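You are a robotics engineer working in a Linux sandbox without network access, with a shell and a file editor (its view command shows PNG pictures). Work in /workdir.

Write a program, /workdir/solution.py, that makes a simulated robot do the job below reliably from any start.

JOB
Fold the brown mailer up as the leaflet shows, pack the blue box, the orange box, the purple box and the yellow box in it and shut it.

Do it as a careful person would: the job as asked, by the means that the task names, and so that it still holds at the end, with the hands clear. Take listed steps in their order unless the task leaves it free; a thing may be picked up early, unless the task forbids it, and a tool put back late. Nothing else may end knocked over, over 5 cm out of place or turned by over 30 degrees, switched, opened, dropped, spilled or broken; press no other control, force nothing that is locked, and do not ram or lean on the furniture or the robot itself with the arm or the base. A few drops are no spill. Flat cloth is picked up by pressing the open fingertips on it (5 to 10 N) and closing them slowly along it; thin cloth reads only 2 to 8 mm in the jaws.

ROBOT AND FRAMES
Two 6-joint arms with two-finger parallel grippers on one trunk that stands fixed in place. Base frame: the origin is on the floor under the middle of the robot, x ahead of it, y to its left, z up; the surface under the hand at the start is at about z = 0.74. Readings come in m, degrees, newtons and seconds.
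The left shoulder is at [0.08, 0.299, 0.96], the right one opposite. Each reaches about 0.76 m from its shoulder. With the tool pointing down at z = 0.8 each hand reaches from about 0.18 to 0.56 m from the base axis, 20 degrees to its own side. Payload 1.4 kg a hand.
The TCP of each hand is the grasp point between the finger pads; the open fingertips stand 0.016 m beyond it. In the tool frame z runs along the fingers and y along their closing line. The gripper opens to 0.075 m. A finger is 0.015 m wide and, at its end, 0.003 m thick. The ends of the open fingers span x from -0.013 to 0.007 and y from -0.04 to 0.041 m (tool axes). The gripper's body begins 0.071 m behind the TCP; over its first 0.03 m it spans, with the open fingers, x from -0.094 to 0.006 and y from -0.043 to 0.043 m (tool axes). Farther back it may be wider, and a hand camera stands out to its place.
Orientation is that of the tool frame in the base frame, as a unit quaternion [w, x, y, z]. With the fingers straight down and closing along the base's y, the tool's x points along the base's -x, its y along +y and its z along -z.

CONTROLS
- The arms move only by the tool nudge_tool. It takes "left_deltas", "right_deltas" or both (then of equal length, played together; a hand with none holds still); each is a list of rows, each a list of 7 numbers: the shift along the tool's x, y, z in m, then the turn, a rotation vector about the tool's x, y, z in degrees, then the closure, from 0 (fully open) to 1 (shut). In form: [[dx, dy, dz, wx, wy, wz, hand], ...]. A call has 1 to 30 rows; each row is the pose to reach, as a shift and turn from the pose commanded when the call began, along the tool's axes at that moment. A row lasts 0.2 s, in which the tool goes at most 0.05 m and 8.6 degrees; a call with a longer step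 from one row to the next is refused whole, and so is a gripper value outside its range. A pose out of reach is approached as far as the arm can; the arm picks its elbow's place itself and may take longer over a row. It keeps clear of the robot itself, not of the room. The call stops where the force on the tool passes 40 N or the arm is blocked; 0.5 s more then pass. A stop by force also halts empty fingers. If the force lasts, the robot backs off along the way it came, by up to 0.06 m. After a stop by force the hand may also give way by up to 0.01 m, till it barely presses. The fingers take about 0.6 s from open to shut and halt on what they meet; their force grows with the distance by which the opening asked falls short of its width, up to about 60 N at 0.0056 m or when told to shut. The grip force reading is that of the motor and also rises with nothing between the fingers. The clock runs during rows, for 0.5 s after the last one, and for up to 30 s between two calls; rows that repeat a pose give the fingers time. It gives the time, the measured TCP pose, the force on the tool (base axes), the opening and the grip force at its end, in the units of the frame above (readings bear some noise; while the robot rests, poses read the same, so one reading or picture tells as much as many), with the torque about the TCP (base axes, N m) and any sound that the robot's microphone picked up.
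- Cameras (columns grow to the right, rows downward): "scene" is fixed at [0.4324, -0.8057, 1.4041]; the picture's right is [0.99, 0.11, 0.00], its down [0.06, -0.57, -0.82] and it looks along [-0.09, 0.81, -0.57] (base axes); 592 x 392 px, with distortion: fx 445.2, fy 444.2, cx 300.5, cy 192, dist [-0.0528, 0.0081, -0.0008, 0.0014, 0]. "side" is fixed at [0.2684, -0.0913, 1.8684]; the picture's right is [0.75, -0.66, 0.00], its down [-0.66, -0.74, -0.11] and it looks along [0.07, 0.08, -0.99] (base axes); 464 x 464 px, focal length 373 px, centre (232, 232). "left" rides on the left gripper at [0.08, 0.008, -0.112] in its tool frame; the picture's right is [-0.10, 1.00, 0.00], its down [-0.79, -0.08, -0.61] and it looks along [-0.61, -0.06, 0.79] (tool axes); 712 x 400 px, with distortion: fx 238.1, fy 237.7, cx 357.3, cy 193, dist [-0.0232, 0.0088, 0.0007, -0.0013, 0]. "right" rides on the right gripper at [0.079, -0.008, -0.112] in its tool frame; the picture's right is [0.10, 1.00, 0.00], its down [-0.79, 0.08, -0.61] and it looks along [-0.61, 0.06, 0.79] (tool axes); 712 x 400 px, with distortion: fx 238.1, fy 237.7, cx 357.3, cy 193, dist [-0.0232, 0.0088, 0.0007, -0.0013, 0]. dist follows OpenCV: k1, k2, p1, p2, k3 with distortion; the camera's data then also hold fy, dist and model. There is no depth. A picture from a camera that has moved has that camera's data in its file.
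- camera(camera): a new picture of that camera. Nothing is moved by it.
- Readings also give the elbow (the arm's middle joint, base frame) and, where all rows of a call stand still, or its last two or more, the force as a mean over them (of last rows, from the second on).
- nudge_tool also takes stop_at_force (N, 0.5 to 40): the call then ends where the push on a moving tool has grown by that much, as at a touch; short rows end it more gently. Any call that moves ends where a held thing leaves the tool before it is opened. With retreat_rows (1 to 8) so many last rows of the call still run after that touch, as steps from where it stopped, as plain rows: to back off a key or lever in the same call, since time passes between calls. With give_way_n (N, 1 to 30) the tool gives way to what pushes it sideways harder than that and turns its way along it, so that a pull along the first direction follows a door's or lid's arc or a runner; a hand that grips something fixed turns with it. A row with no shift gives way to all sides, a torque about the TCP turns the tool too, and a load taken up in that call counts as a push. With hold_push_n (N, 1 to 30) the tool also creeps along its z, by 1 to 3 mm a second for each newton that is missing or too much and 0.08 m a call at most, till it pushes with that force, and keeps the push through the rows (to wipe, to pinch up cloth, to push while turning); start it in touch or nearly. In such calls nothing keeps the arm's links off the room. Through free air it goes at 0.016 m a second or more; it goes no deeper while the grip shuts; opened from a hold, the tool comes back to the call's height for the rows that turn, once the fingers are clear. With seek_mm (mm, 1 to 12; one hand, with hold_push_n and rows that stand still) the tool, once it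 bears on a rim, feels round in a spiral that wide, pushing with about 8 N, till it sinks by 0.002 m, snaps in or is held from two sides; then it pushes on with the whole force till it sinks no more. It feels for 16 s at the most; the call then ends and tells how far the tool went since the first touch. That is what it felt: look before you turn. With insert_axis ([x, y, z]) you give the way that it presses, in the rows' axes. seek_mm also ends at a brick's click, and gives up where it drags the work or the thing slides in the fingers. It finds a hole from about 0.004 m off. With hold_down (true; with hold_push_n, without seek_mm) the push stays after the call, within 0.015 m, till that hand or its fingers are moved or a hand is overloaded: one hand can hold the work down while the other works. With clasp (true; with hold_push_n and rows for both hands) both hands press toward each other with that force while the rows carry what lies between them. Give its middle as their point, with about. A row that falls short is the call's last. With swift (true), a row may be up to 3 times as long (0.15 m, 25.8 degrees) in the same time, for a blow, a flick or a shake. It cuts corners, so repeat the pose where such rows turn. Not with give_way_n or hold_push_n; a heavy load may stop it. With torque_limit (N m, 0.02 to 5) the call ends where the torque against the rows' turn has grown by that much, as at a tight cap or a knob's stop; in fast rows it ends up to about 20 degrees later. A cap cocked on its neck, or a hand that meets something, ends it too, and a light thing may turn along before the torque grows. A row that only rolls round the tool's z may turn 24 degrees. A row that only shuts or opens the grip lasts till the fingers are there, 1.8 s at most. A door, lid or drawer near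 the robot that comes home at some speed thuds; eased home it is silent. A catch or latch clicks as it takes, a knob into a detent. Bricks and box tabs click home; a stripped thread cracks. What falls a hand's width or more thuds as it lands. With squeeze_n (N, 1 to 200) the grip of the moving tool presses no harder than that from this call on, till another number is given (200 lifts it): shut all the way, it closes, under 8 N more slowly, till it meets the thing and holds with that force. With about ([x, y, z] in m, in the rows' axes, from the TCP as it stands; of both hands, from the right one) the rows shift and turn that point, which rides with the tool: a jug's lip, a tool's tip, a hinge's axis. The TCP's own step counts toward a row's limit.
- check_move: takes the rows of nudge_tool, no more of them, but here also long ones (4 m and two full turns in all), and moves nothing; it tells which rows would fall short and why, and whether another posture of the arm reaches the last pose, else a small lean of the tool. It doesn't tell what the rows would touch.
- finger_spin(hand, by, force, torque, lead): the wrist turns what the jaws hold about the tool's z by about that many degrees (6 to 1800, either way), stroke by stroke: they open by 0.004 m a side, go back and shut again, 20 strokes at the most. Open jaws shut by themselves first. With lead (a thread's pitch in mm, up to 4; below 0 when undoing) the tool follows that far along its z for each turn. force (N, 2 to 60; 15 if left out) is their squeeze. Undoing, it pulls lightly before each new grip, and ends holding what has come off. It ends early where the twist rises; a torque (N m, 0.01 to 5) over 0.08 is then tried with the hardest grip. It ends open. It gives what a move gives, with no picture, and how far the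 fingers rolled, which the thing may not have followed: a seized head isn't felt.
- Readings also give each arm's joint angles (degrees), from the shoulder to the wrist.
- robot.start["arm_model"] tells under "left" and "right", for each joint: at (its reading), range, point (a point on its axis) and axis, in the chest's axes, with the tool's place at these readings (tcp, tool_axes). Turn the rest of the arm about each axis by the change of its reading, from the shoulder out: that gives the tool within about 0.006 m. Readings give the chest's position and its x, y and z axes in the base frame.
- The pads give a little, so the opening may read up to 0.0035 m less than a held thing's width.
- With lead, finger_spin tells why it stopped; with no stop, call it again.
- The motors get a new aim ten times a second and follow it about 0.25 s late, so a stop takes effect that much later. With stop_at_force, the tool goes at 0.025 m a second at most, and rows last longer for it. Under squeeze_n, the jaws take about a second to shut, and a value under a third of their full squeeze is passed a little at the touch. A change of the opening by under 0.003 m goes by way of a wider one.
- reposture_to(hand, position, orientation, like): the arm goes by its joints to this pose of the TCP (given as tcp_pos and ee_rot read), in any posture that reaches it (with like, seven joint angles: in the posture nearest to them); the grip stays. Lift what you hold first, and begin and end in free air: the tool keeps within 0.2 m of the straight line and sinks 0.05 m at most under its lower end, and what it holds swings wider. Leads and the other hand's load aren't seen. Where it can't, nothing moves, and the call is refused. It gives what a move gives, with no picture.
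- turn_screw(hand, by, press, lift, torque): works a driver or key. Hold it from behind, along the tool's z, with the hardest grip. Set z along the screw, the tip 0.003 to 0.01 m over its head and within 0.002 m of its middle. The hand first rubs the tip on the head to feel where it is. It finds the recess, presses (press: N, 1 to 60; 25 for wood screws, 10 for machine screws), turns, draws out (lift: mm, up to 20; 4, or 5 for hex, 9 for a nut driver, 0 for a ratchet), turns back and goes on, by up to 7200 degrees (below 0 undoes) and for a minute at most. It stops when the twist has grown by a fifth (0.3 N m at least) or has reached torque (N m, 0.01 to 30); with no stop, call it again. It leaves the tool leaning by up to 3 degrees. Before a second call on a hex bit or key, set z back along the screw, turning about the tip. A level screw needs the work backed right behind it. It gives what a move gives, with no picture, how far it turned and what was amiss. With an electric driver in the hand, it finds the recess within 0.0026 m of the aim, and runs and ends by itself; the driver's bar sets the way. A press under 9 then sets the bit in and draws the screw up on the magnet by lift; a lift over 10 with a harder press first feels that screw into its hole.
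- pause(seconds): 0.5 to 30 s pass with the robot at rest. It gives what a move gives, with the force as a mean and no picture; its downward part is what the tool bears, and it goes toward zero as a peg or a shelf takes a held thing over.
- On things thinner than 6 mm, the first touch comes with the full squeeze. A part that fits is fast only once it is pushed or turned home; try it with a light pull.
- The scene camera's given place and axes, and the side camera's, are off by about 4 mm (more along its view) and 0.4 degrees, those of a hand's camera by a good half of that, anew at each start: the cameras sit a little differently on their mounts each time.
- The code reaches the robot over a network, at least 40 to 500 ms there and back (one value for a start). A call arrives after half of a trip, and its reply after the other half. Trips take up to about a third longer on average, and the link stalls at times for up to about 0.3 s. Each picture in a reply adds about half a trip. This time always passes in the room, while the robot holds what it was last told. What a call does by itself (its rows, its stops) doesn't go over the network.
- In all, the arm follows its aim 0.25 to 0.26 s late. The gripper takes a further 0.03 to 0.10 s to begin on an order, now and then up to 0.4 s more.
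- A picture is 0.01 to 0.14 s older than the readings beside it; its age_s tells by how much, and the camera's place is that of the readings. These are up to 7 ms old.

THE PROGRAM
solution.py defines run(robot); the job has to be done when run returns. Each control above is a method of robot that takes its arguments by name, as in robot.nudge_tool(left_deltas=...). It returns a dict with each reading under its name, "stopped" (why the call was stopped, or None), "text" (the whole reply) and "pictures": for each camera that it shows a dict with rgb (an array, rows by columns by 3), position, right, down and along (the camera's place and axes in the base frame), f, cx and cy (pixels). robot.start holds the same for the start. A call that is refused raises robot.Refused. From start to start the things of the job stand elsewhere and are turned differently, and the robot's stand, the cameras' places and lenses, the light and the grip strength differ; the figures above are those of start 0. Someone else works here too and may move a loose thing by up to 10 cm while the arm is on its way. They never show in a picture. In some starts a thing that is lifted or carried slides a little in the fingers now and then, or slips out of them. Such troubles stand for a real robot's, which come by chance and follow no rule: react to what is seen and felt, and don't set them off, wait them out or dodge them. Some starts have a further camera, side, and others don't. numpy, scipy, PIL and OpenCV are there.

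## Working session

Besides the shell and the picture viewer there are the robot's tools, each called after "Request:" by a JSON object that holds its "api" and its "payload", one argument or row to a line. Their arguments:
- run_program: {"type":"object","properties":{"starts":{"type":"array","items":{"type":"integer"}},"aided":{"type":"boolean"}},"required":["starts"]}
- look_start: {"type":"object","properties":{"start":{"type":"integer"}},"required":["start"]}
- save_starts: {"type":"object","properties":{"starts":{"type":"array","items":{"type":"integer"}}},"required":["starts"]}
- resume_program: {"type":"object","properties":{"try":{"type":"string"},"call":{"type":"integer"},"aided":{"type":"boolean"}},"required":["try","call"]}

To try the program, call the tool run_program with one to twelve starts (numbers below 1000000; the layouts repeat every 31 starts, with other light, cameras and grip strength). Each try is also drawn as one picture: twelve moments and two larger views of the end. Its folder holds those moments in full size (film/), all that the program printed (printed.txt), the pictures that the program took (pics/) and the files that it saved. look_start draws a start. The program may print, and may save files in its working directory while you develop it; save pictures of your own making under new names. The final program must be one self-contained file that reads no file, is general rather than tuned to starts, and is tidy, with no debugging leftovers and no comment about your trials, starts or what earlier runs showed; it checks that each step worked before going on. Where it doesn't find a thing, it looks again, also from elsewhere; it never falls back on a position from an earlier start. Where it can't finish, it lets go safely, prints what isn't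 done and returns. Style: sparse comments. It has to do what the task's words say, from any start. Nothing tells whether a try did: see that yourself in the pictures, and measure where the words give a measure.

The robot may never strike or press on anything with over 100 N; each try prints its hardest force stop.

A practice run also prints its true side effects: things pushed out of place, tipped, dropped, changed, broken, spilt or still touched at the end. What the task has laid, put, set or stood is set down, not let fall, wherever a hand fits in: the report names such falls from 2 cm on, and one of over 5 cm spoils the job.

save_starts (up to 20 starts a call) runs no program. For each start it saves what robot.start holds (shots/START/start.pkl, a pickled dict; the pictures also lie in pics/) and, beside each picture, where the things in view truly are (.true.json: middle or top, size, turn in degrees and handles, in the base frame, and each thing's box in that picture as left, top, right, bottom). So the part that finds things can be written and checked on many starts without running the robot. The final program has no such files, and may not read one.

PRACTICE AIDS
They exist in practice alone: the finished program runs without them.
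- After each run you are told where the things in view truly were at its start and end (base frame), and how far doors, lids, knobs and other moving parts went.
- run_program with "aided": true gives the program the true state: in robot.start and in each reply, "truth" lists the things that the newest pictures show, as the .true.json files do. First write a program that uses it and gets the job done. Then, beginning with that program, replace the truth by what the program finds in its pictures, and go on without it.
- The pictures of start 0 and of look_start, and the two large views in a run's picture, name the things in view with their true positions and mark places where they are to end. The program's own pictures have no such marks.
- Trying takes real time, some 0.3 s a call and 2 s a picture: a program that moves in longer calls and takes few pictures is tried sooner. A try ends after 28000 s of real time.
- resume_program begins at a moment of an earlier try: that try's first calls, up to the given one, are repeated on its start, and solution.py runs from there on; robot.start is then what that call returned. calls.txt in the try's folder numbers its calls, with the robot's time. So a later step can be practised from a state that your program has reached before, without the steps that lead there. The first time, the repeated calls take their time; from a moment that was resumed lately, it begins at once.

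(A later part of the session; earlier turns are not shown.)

```bash
cd /workdir && sed -n 1,600p solution.py
```

```text
"""Folds a roll-end mailer from its flat blank, packs four boxes in it and shuts it."""
import re
from contextlib import suppress
from functools import partial

import cv2
import numpy as np
from scipy.ndimage import map_coordinates
from scipy.optimize import minimize
from scipy.spatial.distance import cdist
from scipy.spatial.transform import Rotation

TABLE = 0.74
X, Y, Z = np.eye(3)
MM = 0.001


class Failed(Exception):
    pass


def vec(*v):
    return np.array(v if len(v) > 1 else v[0], float)


def unit(v):
    v = np.asarray(v, float)
    return v / (np.linalg.norm(v, axis=-1, keepdims=True) + 1e-12)


def cross(a, b):
    return a[..., [1, 2, 0]] * b[..., [2, 0, 1]] - a[..., [2, 0, 1]] * b[..., [1, 2, 0]]


def expm(w):
    return cv2.Rodrigues(np.asarray(w, float))[0]


def logm(R):
    return Rotation.from_matrix(R).as_rotvec()


def turn(axis, degrees):
    return expm(np.radians(degrees) * axis)


def sin(degrees):
    return np.sin(np.radians(degrees))


def cos(degrees):
    return np.cos(np.radians(degrees))


def wrap(degrees, period=360):
    return (degrees + period / 2) % period - period / 2


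# ---------------------------------------------------------------- arm model

TIP = vec(0, 0, 0.016)
SAG = np.radians([0, 0.07, 0.05, 0.41, 0.55, 0])    # gear flex per N m
PLAY = np.radians([0.18, 0, 0, 0, 0.08, 0.08])     # backlash that gravity doesn't take up
DRAG = np.radians([0.25, 0.55, 0.55, 0.45, 0.42, 0.43])    # lag from friction
STIFFNESS = vec(80, 80, 80, 10, 10, 10)
USUAL_LOAD = vec(0, 9, 5, 0.7, 0, 0)


class Chain:
    """Kinematics of one arm up to the middle of its fingertips."""

    def __init__(self, model, chest, chest_axes):
        C = vec(chest_axes).T
        self.used = [i for i, a in enumerate(model["axis"]) if np.linalg.norm(a) > 0.5]
        self.axis = unit(vec(model["axis"])[self.used] @ C.T)
        self.point = vec(model["point"])[self.used] @ C.T + chest
        self.at = np.radians(model["at"])[self.used]
        self.low, self.high = np.radians(model["range"])[self.used].T
        self.R = Rotation.from_matrix(C @ vec(model["tool_axes"]).T).as_matrix()
        self.tip = C @ vec(model["tcp"]) + chest + self.R @ TIP

    def fk(self, q):
        R, t = np.eye(3), np.zeros(3)
        axes, points = np.empty((6, 3)), np.empty((6, 3))
        for i, angle in enumerate(q - self.at):
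            axes[i], points[i] = R @ self.axis[i], R @ self.point[i] + t
            R = R @ expm(self.axis[i] * angle)
            t = points[i] - R @ self.point[i]
        return R @ self.tip + t, R @ self.R, axes, points

    def ik(self, p, R, q, low=None, high=None):
        low, high = (self.low, self.high) if low is None else (low, high)
        q = np.clip(q, low, high)
        for _ in range(40):
            p0, R0, axes, points = self.fk(q)
            miss = np.r_[p - p0, 0.05 * logm(R @ R0.T)]
            J = np.r_[cross(axes, p0 - points).T, 0.05 * axes.T]
            for _ in range(2):
                step = np.linalg.solve(J.T @ J + 1e-6 * np.eye(6), J.T @ miss)
                J[:, ((q <= low) & (step < 0)) | ((q >= high) & (step > 0))] = 0
            size = abs(step).max()
            if size < 1e-4:
                break
            q = np.clip(q + step * min(1, 0.3 / size), low, high)
        return q, np.linalg.norm(miss)

    def yielding(self, q, push):
        p, _, axes, points = self.fk(q)
        return (cross(axes, p - points) @ push[:3] + axes @ push[3:]) * (1 / STIFFNESS + SAG)

    def load(self, q):
        p, R, axes, at = self.fk(q)
        mass = vec(0, 1.4, 1.0, 0.45, 0.4, 0.7)
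        where = vec(at[0], (at[1] + at[2]) / 2, (at[2] + at[3]) / 2, at[4], at[5],
                    p + R @ vec(-0.044, 0, -0.106))
        moment = vec([mass[j:] @ (where[j:] - at[j]) for j in range(6)])
        return 9.8 * (cross(moment, -Z) * axes).sum(1) - USUAL_LOAD


# ---------------------------------------------------------------- mailer model
# The mailer's frame, in mm: x to its right, y toward its lid, z up from the table.

CARD = 3.0
HALF_DEPTH, HALF_WIDTH, HEIGHT, LID = 56.5, 103.2, 55.0, 109.8


def mirrored(half):
    return half + [(-u, v) for u, v in half[::-1]]


def cut_panels():
    """name: (parent, point of its crease, axis of its crease, outline when flat)"""
    panels = {
        "base": (None, (0, 56.5), -X, mirrored([(103.2, -56.5), (103.2, 56.5)])),
        "front": ("base", (0, -56.5), -X, mirrored(
            [(4, -101), (9, -105), (11, -111.5), (101, -111.5), (101, -56.5)])),
        "back": ("base", (0, 56.5), X, mirrored([(101, 56.5), (101, 111.5)])),
        "lid": ("back", (0, 111.5), X, mirrored([(93, 111.5), (93, 221.3)])),
        "flap": ("lid", (0, 221.3), X, mirrored(
            [(87.5, 221.3), (87.5, 250), (86, 257.5), (82, 263.6), (76, 267.7), (68.5, 269.2)])),
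    }
    ear = [(100, 59.3), (149, 59.3), (152, 62.3), (152, 93.7), (127.5, 107.6), (100, 109.3)]
    for s in (-1, 1):
        for name, parent, u, outline in (
                ("front ear", "front", 100, [(u, -v) for u, v in ear[::-1]]),
                ("back ear", "back", 100, ear),
                ("outer", "base", 103.2, [(103.2, -57.5), (158.3, -57.5), (158.3, 57.5), (103.2, 57.5)]),
                ("top", ("outer", s), 158.3, [(158.3, -53.3), (165.2, -53.3), (165.2, 53.3), (158.3, 53.3)]),
                ("inner", ("top", s), 165.2, [(165.2, -53.3), (218, -50.2), (218, 50.2), (165.2, 53.3)]),
                ("wing", "lid", 91.8, [(91.8, 114), (103, 117), (113, 124), (122, 134), (130, 146),
                                       (138, 160), (138, 197.5), (91.8, 214)])):
            panels[name, s] = (parent, (s * u, 0), -s * Y, [(s * u, v) for u, v in outline][::s])
    return panels


PANELS = cut_panels()
NAMES = list(PANELS)
INDEX = {name: i for i, name in enumerate(NAMES)}
PARENT = [INDEX.get(panel[0], -1) for panel in PANELS.values()]
PIVOT = vec([(*panel[1], CARD / 2) for panel in PANELS.values()]) * MM
AXIS = vec([panel[2] for panel in PANELS.values()])
OUTLINE = [vec(panel[3]) for panel in PANELS.values()]


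def carried_by():
    carried = np.eye(len(NAMES), dtype=bool)
    for i in range(1, len(NAMES)):
        carried[i] |= carried[PARENT[i]]
    return carried


def panel_masks():
    masks = np.zeros((len(NAMES), 600, 600), np.uint8)
    for mask, outline in zip(masks, OUTLINE):
        cv2.fillPoly(mask, [np.round((outline + 300) * 8).astype(np.int32)], 1, shift=3)
    return masks.astype(bool)


def edge_points(step=4):
    owner, points, outward = [], [], []
    for i, outline in enumerate(OUTLINE):
        for a, b in zip(outline, np.roll(outline, -1, 0)):
            count = int(np.linalg.norm(b - a) / step)
            for p in [a + (b - a) * (k + 0.5) / count for k in range(count)]:
                if not (abs(p[0]) > 217 and 16 < abs(p[1]) < 43):
                    owner.append(i)
                    points.append((*p, CARD / 2))
                    outward.append(unit([b[1] - a[1], a[0] - b[0], 0]))
    return np.array(owner), vec(points) * MM, vec(outward)


CARRIED = carried_by()
MASKS = panel_masks()
EDGE_OWNER, EDGE_POINT, EDGE_OUT = edge_points()
EDGE_CUT = ~MASKS.any(0)[tuple((EDGE_POINT / MM + 1.3 * EDGE_OUT + 300.5).astype(int).T[1::-1])]


class Shape:
    """The panels' places for a pose (x, y, yaw) and crease angles in radians."""

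    def __init__(self, pose, angles):
        self.R, self.t = np.empty((len(NAMES), 3, 3)), np.empty((len(NAMES), 3))
        for i, parent in enumerate(PARENT):
            R, t = (self.R[parent], self.t[parent]) if i else (expm(Z * pose[2]), vec(pose[0], pose[1], TABLE))
            self.R[i] = R @ expm(AXIS[i] * angles[i])
            self.t[i] = t + (R - self.R[i]) @ PIVOT[i]

    def place(self, owner, points):
        return self.direct(owner, points) + self.t[owner]

    def direct(self, owner, directions):
        return np.einsum("...ij,...j->...i", self.R[owner], directions)

    def corners(self, i):
        return self.place(i, np.c_[OUTLINE[i], np.full(len(OUTLINE[i]), CARD / 2)] * MM)

    def cast(self, origin, rays, panels=slice(None)):
        """Distance along each ray to each panel; infinite where it misses."""
        o = np.einsum("kji,kj->ki", self.R[panels], origin - self.t[panels])[:, None]
        d = rays @ self.R[panels]
        reach = (CARD / 2 * MM - o[..., 2]) / (d[..., 2] + 1e-12)
        uv = np.clip((o[..., :2] + reach[..., None] * d[..., :2]) / MM + 300.5, 0, 599).astype(int)
        hit = MASKS[np.arange(len(NAMES))[panels, None], uv[..., 1], uv[..., 0]]
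        return np.where(hit & (reach > 0), reach, np.inf)


# ---------------------------------------------------------------- seeing

HANDS = ("left", "right")
CAMERAS = HANDS + ("scene", "side")
CARD_COLOUR = vec(1.2, 1.02, 0.78)


class View:
    """A picture and where its camera really stood."""

    def __init__(self, name, picture, q=None, slack=None):
        self.name, self.q, self.slack = name, q, slack
        self.rgb = np.array(picture["rgb"], np.float32)
        self.told_at = vec(picture["position"])
        axes = vec([picture[k] for k in ("right", "down", "along")]).T
        self.told_R = Rotation.from_matrix(axes).as_matrix()
        self.at, self.R = self.told_at, self.told_R
        self.focal = vec(picture["f"], picture.get("fy", picture["f"]))
        self.centre = vec(picture["cx"], picture["cy"]) - 0.5
        self.dist = vec(picture.get("dist", np.zeros(5)))

    def project(self, points):
        c = (points - self.at) @ self.R
        x, y = np.moveaxis(c[..., :2] / np.maximum(c[..., 2:], 0.01), -1, 0)
        k1, k2, p1, p2, k3 = self.dist
        r = np.minimum(x * x + y * y, 4)
        gain = 1 + r * (k1 + r * (k2 + r * k3))
        return np.stack([x * gain + 2 * p1 * x * y + p2 * (r + 2 * x * x),
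                         y * gain + 2 * p2 * x * y + p1 * (r + 2 * y * y)], -1) * self.focal + self.centre

    def shows(self, points, margin=4):
        px = self.project(points)
        size = vec(self.rgb.shape[1::-1])
        return ((points - self.at) @ self.R[:, 2] > 0.02) & ((px > margin) & (px < size - 1 - margin)).all(-1)

    def colours(self, px):
        px = np.clip(px, -9, 2000).astype(np.float32)
        return cv2.remap(self.rgb, px[..., 0], px[..., 1], cv2.INTER_LINEAR)

    def rays(self, px):
        flat = cv2.undistortPoints(((px - self.centre) / self.focal).reshape(-1, 1, 2), np.eye(3), self.dist)[:, 0]
        return unit(np.c_[flat, np.ones(len(flat))]) @ self.R.T

    def at_height(self, px, z):
        ray = self.rays(px)[0]
        return self.at + ray * (z - self.at[2]) / min(ray[2], -1e-3)

    def hsv(self):
        return np.moveaxis(cv2.cvtColor(cv2.GaussianBlur(self.rgb, (0, 0), 0.7) / 255, cv2.COLOR_RGB2HSV), -1, 0)

    def silhouette(self, shape, panels=range(len(NAMES))):
        mask = np.zeros(self.rgb.shape[:2], np.uint8)
        for i in panels:
            cv2.fillPoly(mask, [np.round(self.project(shape.corners(i))).astype(np.int32)], 1)
        return mask


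def warmth(rgb):
    """Above zero on card, well below on the green table, about zero on grey."""
    r, g, b = np.moveaxis(rgb, -1, 0)
    return (r - 0.6 * g - 0.4 * b) / (r + g + 20)


def verdict(w, card=0.04):
    """1 for a warmth that means card, -1 for the table, else 0."""
    return 1.0 * (w > card) - (w < -0.17)


class Belief:
    """Gaussian estimate of the mailer's pose and creases and of the errors of arms and cameras."""

    def __init__(self, chains):
        self.chains, self.part = chains, {}
        sigma = []
        blocks = [("pose", [0.02, 0.02, 0.1]), ("angles", [1e-4] * len(NAMES))]
        for name in CAMERAS:
            blocks.append(((name, "bloom"), [0.5]))
            if name in HANDS:
                blocks += [((name, "zero"), np.radians([0.8, 0.8, 0.8, 2, 2, 3])),
                           ((name, "jitter"), np.radians([0.12, 0.08, 0.08, 0.15, 0.15, 0.15])),
                           ((name, "sag"), 0.5 * SAG + 1e-7),
                           ((name, "base"), [0.002] * 3), ((name, "tool"), [0.0015] * 3),
                           ((name, "mount"), [0.0025, 0.0015, 0.003] + [0.004] * 3)]
            else:
                blocks.append(((name, "mount"), [0.005] * 3 + [0.007] * 3))
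        for key, values in blocks:
            self.part[key] = np.arange(len(sigma), len(sigma) + len(values))
            sigma += list(values)
        self.prior = vec(sigma)
        self.x, self.P = np.zeros(len(sigma)), np.diag(self.prior ** 2)

    def __getitem__(self, key):
        return self.x[self.part[key]]

    def reset(self, index, value, sigma):
        self.x[index] = value
        self.P[index, :] = 0
        self.P[:, index] = 0
        self.P[index, index] = np.square(sigma)

    def expect(self, name, degrees, spread):
        self.reset(self.part["angles"][INDEX[name]], np.radians(degrees), np.radians(spread))

    def loosen(self, mm, degrees):
        index = self.part["pose"]
        self.P[index, index] += np.square([mm * MM, mm * MM, np.radians(degrees)])

    def angle(self, name):
        return np.degrees(self["angles"][INDEX[name]])

    def shape(self):
        return Shape(self["pose"], self["angles"])

    def joint_error(self, hand, q):
        return self[hand, "zero"] + (SAG + self[hand, "sag"]) * self.chains[hand].load(q)

    def offset(self, hand, R):
        return self[hand, "base"] + R @ self[hand, "tool"]

    def correct(self, residual, sigma):
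        """Kalman update that draws a function of the estimate toward zero."""
        x, error, J = self.x, residual(), []
        for step in np.eye(len(x)) * 1e-6:
            self.x = x + step
            J.append((residual() - error) / 1e-6)
        J = vec(J).T
        S = J @ self.P @ J.T + np.diag(np.square(sigma))
        gain = self.P @ J.T @ np.linalg.inv(S) * (error @ np.linalg.solve(S, error) < 25)
        self.x, self.P = x - gain @ error, self.P - gain @ S @ gain.T

    def see_fingers(self, views, gaps):
        """Calibrates a hand's camera by where its pictures show the open fingertips."""
        view = views[0]
        chain = self.chains[view.name]

        def tips(gap):
            self.seat(view)
            p, R = chain.fk(self.true_joints(view))[:2]
            return view.project(vec([(7, k * (gap / 2 + 1.6), 0) for k in (-1, 1)]) * MM @ R.T + p
                                + self.offset(view.name, R)) + [0, 2.2]
        seen = tips(OPEN) + np.median([find_tips(v, tips(gap)) - tips(gap) for v, gap in zip(views, gaps)], 0)
        self.correct(lambda: (tips(OPEN) - seen).ravel(), [0.35, 1.2] * 2)

    def true_joints(self, view):
        return view.q + self.joint_error(view.name, view.q) - PLAY * view.slack + self[view.name, "jitter"]

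    def seat(self, view):
        """Puts the view's camera in its estimated place; gives the twists that each unknown adds."""
        mount = self[view.name, "mount"]
        spin, slide = np.zeros((2, len(self.x), 3))
        R = np.eye(3)
        if view.name in HANDS:
            chain = self.chains[view.name]
            p0, R0 = chain.fk(view.q)[:2]
            p, R, axes, points = chain.fk(self.true_joints(view))
            view.at = p + self.offset(view.name, R) + R @ (R0.T @ (view.told_at - p0) + mount[:3])
            slide[self.part[view.name, "base"]], slide[self.part[view.name, "tool"]] = np.eye(3), R.T
            view.R = R @ expm(mount[3:]) @ R0.T @ view.told_R
            for key, gain in (((view.name, "jitter"), 1), ((view.name, "zero"), 1),
                              ((view.name, "sag"), chain.load(view.q)[:, None])):
                spin[self.part[key]], slide[self.part[key]] = gain * axes, gain * cross(points, axes)
        else:
            view.at, view.R = view.told_at + mount[:3], expm(mount[3:]) @ view.told_R
        index = self.part[view.name, "mount"]
        slide[index[:3]], spin[index[3:]], slide[index[3:]] = R.T, R.T, cross(view.at, R.T)
        return spin, slide

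    def contours(self, view, shape):
        """Points of the panels' edges that stand against the background."""
        owner = EDGE_OWNER
        points, outward = shape.place(owner, EDGE_POINT), shape.direct(owner, EDGE_OUT)
        normal = shape.R[owner][:, :, 2]
        across = unit(cross(cross(normal, outward), points - view.at))
        across *= np.sign((across * outward).sum(1))[:, None]
        reach = np.linalg.norm(points - view.at, axis=1)
        seen = shape.cast(view.at, unit(points - view.at)).min(0) > reach - 0.004
        points = points + normal * (CARD / 2 * MM * np.sign((normal * across).sum(1)))[:, None]
        beside = points + across * (0.001 + 3 * reach / view.focal[0])[:, None]
        free = np.isinf(shape.cast(view.at, unit(beside - view.at)).min(0))
        keep = seen & free & view.shows(points)
        return owner[keep], points[keep], across[keep]

    def linearise(self, view):
        spin, slide = self.seat(view)
        shape = self.shape()
        owner, points, across = self.contours(view, shape)
        px = view.project(points)
        flow = np.stack([view.project(points + 1e-4 * axis) - px for axis in (X, Y, Z)], -1) / 1e-4
        along = unit(np.einsum("nij,nj->ni", flow, cross(across, points - view.at)))
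        normal = along[:, ::-1] * [1, -1]
        gradient = np.einsum("ni,nij->nj", normal, flow)
        flip = np.sign((gradient * across).sum(1))[:, None]
        normal, gradient = normal * flip, gradient * flip
        moment = cross(points, gradient)
        J = -(moment @ spin.T + gradient @ slide.T)
        J[:, self.part["pose"]] = np.c_[gradient[:, :2], cross(points - shape.t[0], gradient)[:, 2]]
        every = np.arange(len(NAMES))
        axes, pivots = shape.direct(every, AXIS), shape.place(every, PIVOT)
        J[:, self.part["angles"]] = (moment @ axes.T + gradient @ cross(pivots, axes).T) * CARRIED[owner]
        J[:, self.part[view.name, "bloom"]] = 1
        return px + normal * self[view.name, "bloom"], normal, J

    def measure(self, view, root, shrink):
        px, normal, J = self.linearise(view)
        K = J @ root
        window = np.clip(3 * shrink * np.linalg.norm(K, axis=1), 2.5, 40)
        return (K, window, *find_edges(view, px, normal, window)) if len(px) else None

    def absorb(self, views):
        """Fits the estimate to pictures of one moment; gives the share of the visible outline that agrees."""
        for hand in HANDS:
            self.reset(self.part[hand, "jitter"], 0, self.prior[self.part[hand, "jitter"]])
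        x0, root = self.x.copy(), np.linalg.cholesky(self.P)
        z = np.zeros(len(x0))
        for shrink in (1, 0.7, 0.45, 0.25, 0.12, 0.05, 0, 0):
            parts = [part for part in (self.measure(view, root, shrink) for view in views) if part]
            if not parts:
                self.x = x0
                return 0
            K, window, offset, found, visible = map(np.concatenate, zip(*parts))
            target, scale = offset + K @ z, 0.25 * window
            for _ in range(4):
                weight = found / (1 + ((target - K @ z) / scale) ** 2) / (1 + scale) ** 2
                H = np.eye(len(z)) + K.T @ (K * weight[:, None])
                z = np.linalg.solve(H, K.T @ (weight * target))
            self.x = x0 + root @ z
        self.P = root @ np.linalg.solve(H, root.T)
        self.P = (self.P + self.P.T) / 2
        for view in views:
            self.seat(view)
        return (found & visible & (abs(target - K @ z) < 1.2)).sum() / (visible.sum() + 20)


def find_edges(view, px, normal, window):
    """Offsets along the normals to where card gives way to the table."""
    half = np.ceil(window.max()) + 4
    s = np.arange(-half, half + 0.1, 0.5)
    w = warmth(view.colours(px[:, None] + normal[:, None] * s[:, None]))
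    inside, outside, s = w[:, :-12], w[:, 12:], s[6:-6]
    drop = (w[:, 4:-8] - w[:, 8:-4]) * (inside > 0.03) * (verdict(outside) < 0)
    score = drop * np.exp(-0.7 * (s / window[:, None]) ** 2) * (abs(s) <= window[:, None])
    best, rows = score.argmax(1), np.arange(len(px))
    near = w[rows[:, None], best[:, None] + np.arange(13)]
    share = np.clip((near - near[:, -1:]) / (near[:, :1] - near[:, -1:] + 1e-9), 0, 1)
    visible = verdict(inside[:, len(s) // 2]) * verdict(outside[:, len(s) // 2], 0.085) != 0
    return s[best] + 0.5 * share.sum(1) - 3.25, score.max(1) > 0.03, visible


class Silhouette:
    """Rays that met card or table, for finding a pose or a crease's angle without a good guess."""

    def __init__(self, views, belief):
        self.belief, self.views, self.bundles = belief, views, []
        for view in views:
            step = 5 if view.name in HANDS else 3
            px = np.stack(np.meshgrid(*[np.arange(2, size, step) for size in view.rgb.shape[1::-1]]), -1)
            w, rays = warmth(view.colours(px)).ravel(), view.rays(px)
            ground = view.at + rays * (TABLE - view.at[2]) / np.minimum(rays[:, 2:], -0.01)
            vote = np.minimum(verdict(w), ground[:, 0] > 0.2)
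            near = np.linalg.norm(cross(belief.shape().t[0] - view.at, rays), axis=1) < 0.3
            self.bundles.append((view.at, rays[near & (vote != 0)], vote[near & (vote != 0)]))

    def score(self, pose, angles, bundles=None, panels=slice(None)):
        shape = Shape(pose, angles)
        return sum(np.isfinite(shape.cast(at, rays, panels)).any(0) @ vote
                   for at, rays, vote in bundles or self.bundles)

    def relocate(self):
        pose, angles = self.belief["pose"], self.belief["angles"]
        sparse = [(at, rays[::5], vote[::5]) for at, rays, vote in self.bundles]
        for size in (1, -0.4):
            simplex = np.r_[[pose], pose + size * np.diag([0.05, 0.05, 0.3])]
            pose = minimize(lambda x: -self.score(x, angles, sparse), pose, method="Nelder-Mead",
                            options=dict(initial_simplex=simplex, maxfev=80)).x
        self.belief.reset(self.belief.part["pose"], pose, [0.008, 0.008, 0.06])

    def gauge(self, name, unknown=()):
        """Takes the angle that fits the pictures best; among equals, the one nearest to the expected."""
        i, pose, angles, shape = INDEX[name], self.belief["pose"], self.belief["angles"], self.belief.shape()
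        moving, free = CARRIED[:, i] & [other not in unknown for other in NAMES], []
        for at, rays, vote in self.bundles:
            keep = np.isinf(shape.cast(at, rays, ~CARRIED[:, i])).all(0)
            free.append((at, rays[keep], vote[keep]))
        expected = self.belief.angle(name)

        def merit(degrees):
            angles[i] = np.radians(degrees)
            edges = sum(contrast(view, Shape(pose, angles), moving) for view in self.views)
            return self.score(pose, angles, free, moving) + 8 * edges - 0.4 * abs(degrees - expected)
        self.belief.expect(name, max(np.arange(expected % 3 - 60, 125, 3), key=merit), 3)


def contrast(view, shape, panels):
    """How clearly the picture shows the cut edges of these panels, also against other card."""
    chosen = panels[EDGE_OWNER] & EDGE_CUT
    points = shape.place(EDGE_OWNER[chosen], EDGE_POINT[chosen])
    along = shape.direct(EDGE_OWNER[chosen], cross(EDGE_OUT[chosen], Z))
    reach = np.linalg.norm(points - view.at, axis=1)
    seen = view.shows(points) & (shape.cast(view.at, unit(points - view.at)).min(0) > reach - 0.004)
    px = view.project(points)
    normal = unit(view.project(points + MM * along) - px)[:, ::-1] * [1, -1]
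    rgb = view.colours(px[:, None] + normal[:, None] * np.arange(-2.5, 3)[:, None])
    w = warmth(rgb)
    step = np.minimum(np.ptp(np.log(rgb[..., 0] + 10), axis=1), 0.4) * (w.max(1) > 0.05)
    return (step - 0.15) @ (seen & verdict(w[:, [0, -1]]).all(1))


def find_tips(view, guesses):
    """The topmost dark points near the guessed pixels."""
    tips, steps = [], np.arange(-14, 14.1, 0.25)
    for guess in guesses:
        px = np.stack(np.meshgrid(steps, steps), -1) + guess
        light = view.colours(px).max(-1)
        dark = light <= (np.percentile(light, 4) + np.median(light)) / 2
        _, labels, stats, _ = cv2.connectedComponentsWithStats(np.uint8(dark))
        finger = px[labels == 1 + stats[1:, 4].argmax()]
        top = finger[:, 1].min()
        tips.append((finger[finger[:, 1] < top + 3, 0].mean(), top))
    return vec(tips)


def locate_blank(views):
    """Rough pose of the flat blank, by matching its outline to the table seen from above."""
    cell = 0.006
    x, y = np.meshgrid(np.arange(-0.15, 1.0, cell), np.arange(-0.7, 0.7, cell))
    ground = np.stack([x, y, np.full_like(x, TABLE)], -1)
    evidence = np.zeros(x.shape, np.float32)
    for view in views:
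        w = warmth(view.colours(view.project(ground))) * view.shows(ground)
        evidence += (w > 0.04) * 1.0 - (w < -0.04)
    best = (-np.inf, None)
    for yaw in range(0, 360, 4):
        blank = np.zeros((105, 105), np.uint8)
        for outline in OUTLINE:
            corners = outline @ turn(Z, yaw)[:2, :2].T * MM / cell + 52
            cv2.fillPoly(blank, [np.round(corners * 8).astype(np.int32)], 1, shift=3)
        ring = cv2.dilate(blank, np.ones((9, 9))) - blank
        template = (blank / blank.sum() - ring / ring.sum()).astype(np.float32)
        _, score, _, (i, j) = cv2.minMaxLoc(cv2.matchTemplate(evidence, template, cv2.TM_CCORR))
        if score > best[0]:
            best = (score, vec(x[j + 52, i + 52], y[j + 52, i + 52], np.radians(wrap(yaw))))
    return best[1]


def find_leaflet(views):
    """Points on the table that the white leaflet hides from the robot."""
    x, y = np.meshgrid(np.arange(0.52, 0.85, 0.004), np.arange(-0.4, 0.4, 0.004))
    ground = np.stack([x, y, np.full_like(x, TABLE)], -1)
    votes = np.zeros(x.shape)
    for view in views:
        rgb = view.colours(view.project(ground))
        dim, bright = rgb.min(-1), rgb.max(-1)
        votes += view.shows(ground) * (1.0 * (dim > np.maximum(0.8 * bright, 125)) - (dim < 0.75 * bright - 5))
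    return ground[cv2.morphologyEx(np.uint8(votes > 1), cv2.MORPH_OPEN, np.ones((3, 3))) > 0]


# name: size in mm, range of hue, least saturation
BOXES = {"orange": ((62, 28, 28), (10, 42), 0.33), "purple": ((62, 28, 28), (245, 325), 0.17),
         "blue": ((96, 35, 35), (197, 240), 0.33), "yellow": ((58, 22, 22), (42, 68), 0.45)}
CUBE = vec([(i, j, k) for i in (-1, 1) for j in (-1, 1) for k in (-1, 1)]) / 2


class Paint:
    """Where a picture shows one box's colour and where it shows the table."""

    def __init__(self, view, name, ignored=None):
        size, (low, high), least = BOXES[name]
        hue, saturation, value = view.hsv()
        self.view, self.corners = view, CUBE * size * MM
        self.mask = (low < hue) & (hue < high) & (saturation > least) & (saturation * value > 0.09)
        if ignored is not None:
            self.mask &= cv2.dilate(view.silhouette(ignored), np.ones((5, 5))) == 0
        table = (110 < hue) & (hue < 186) & (saturation > 0.2)
        self.sums = [np.pad(np.cumsum(mask, 1), ((1, 1), (1, 0))).astype(float) for mask in (self.mask, table)]
```

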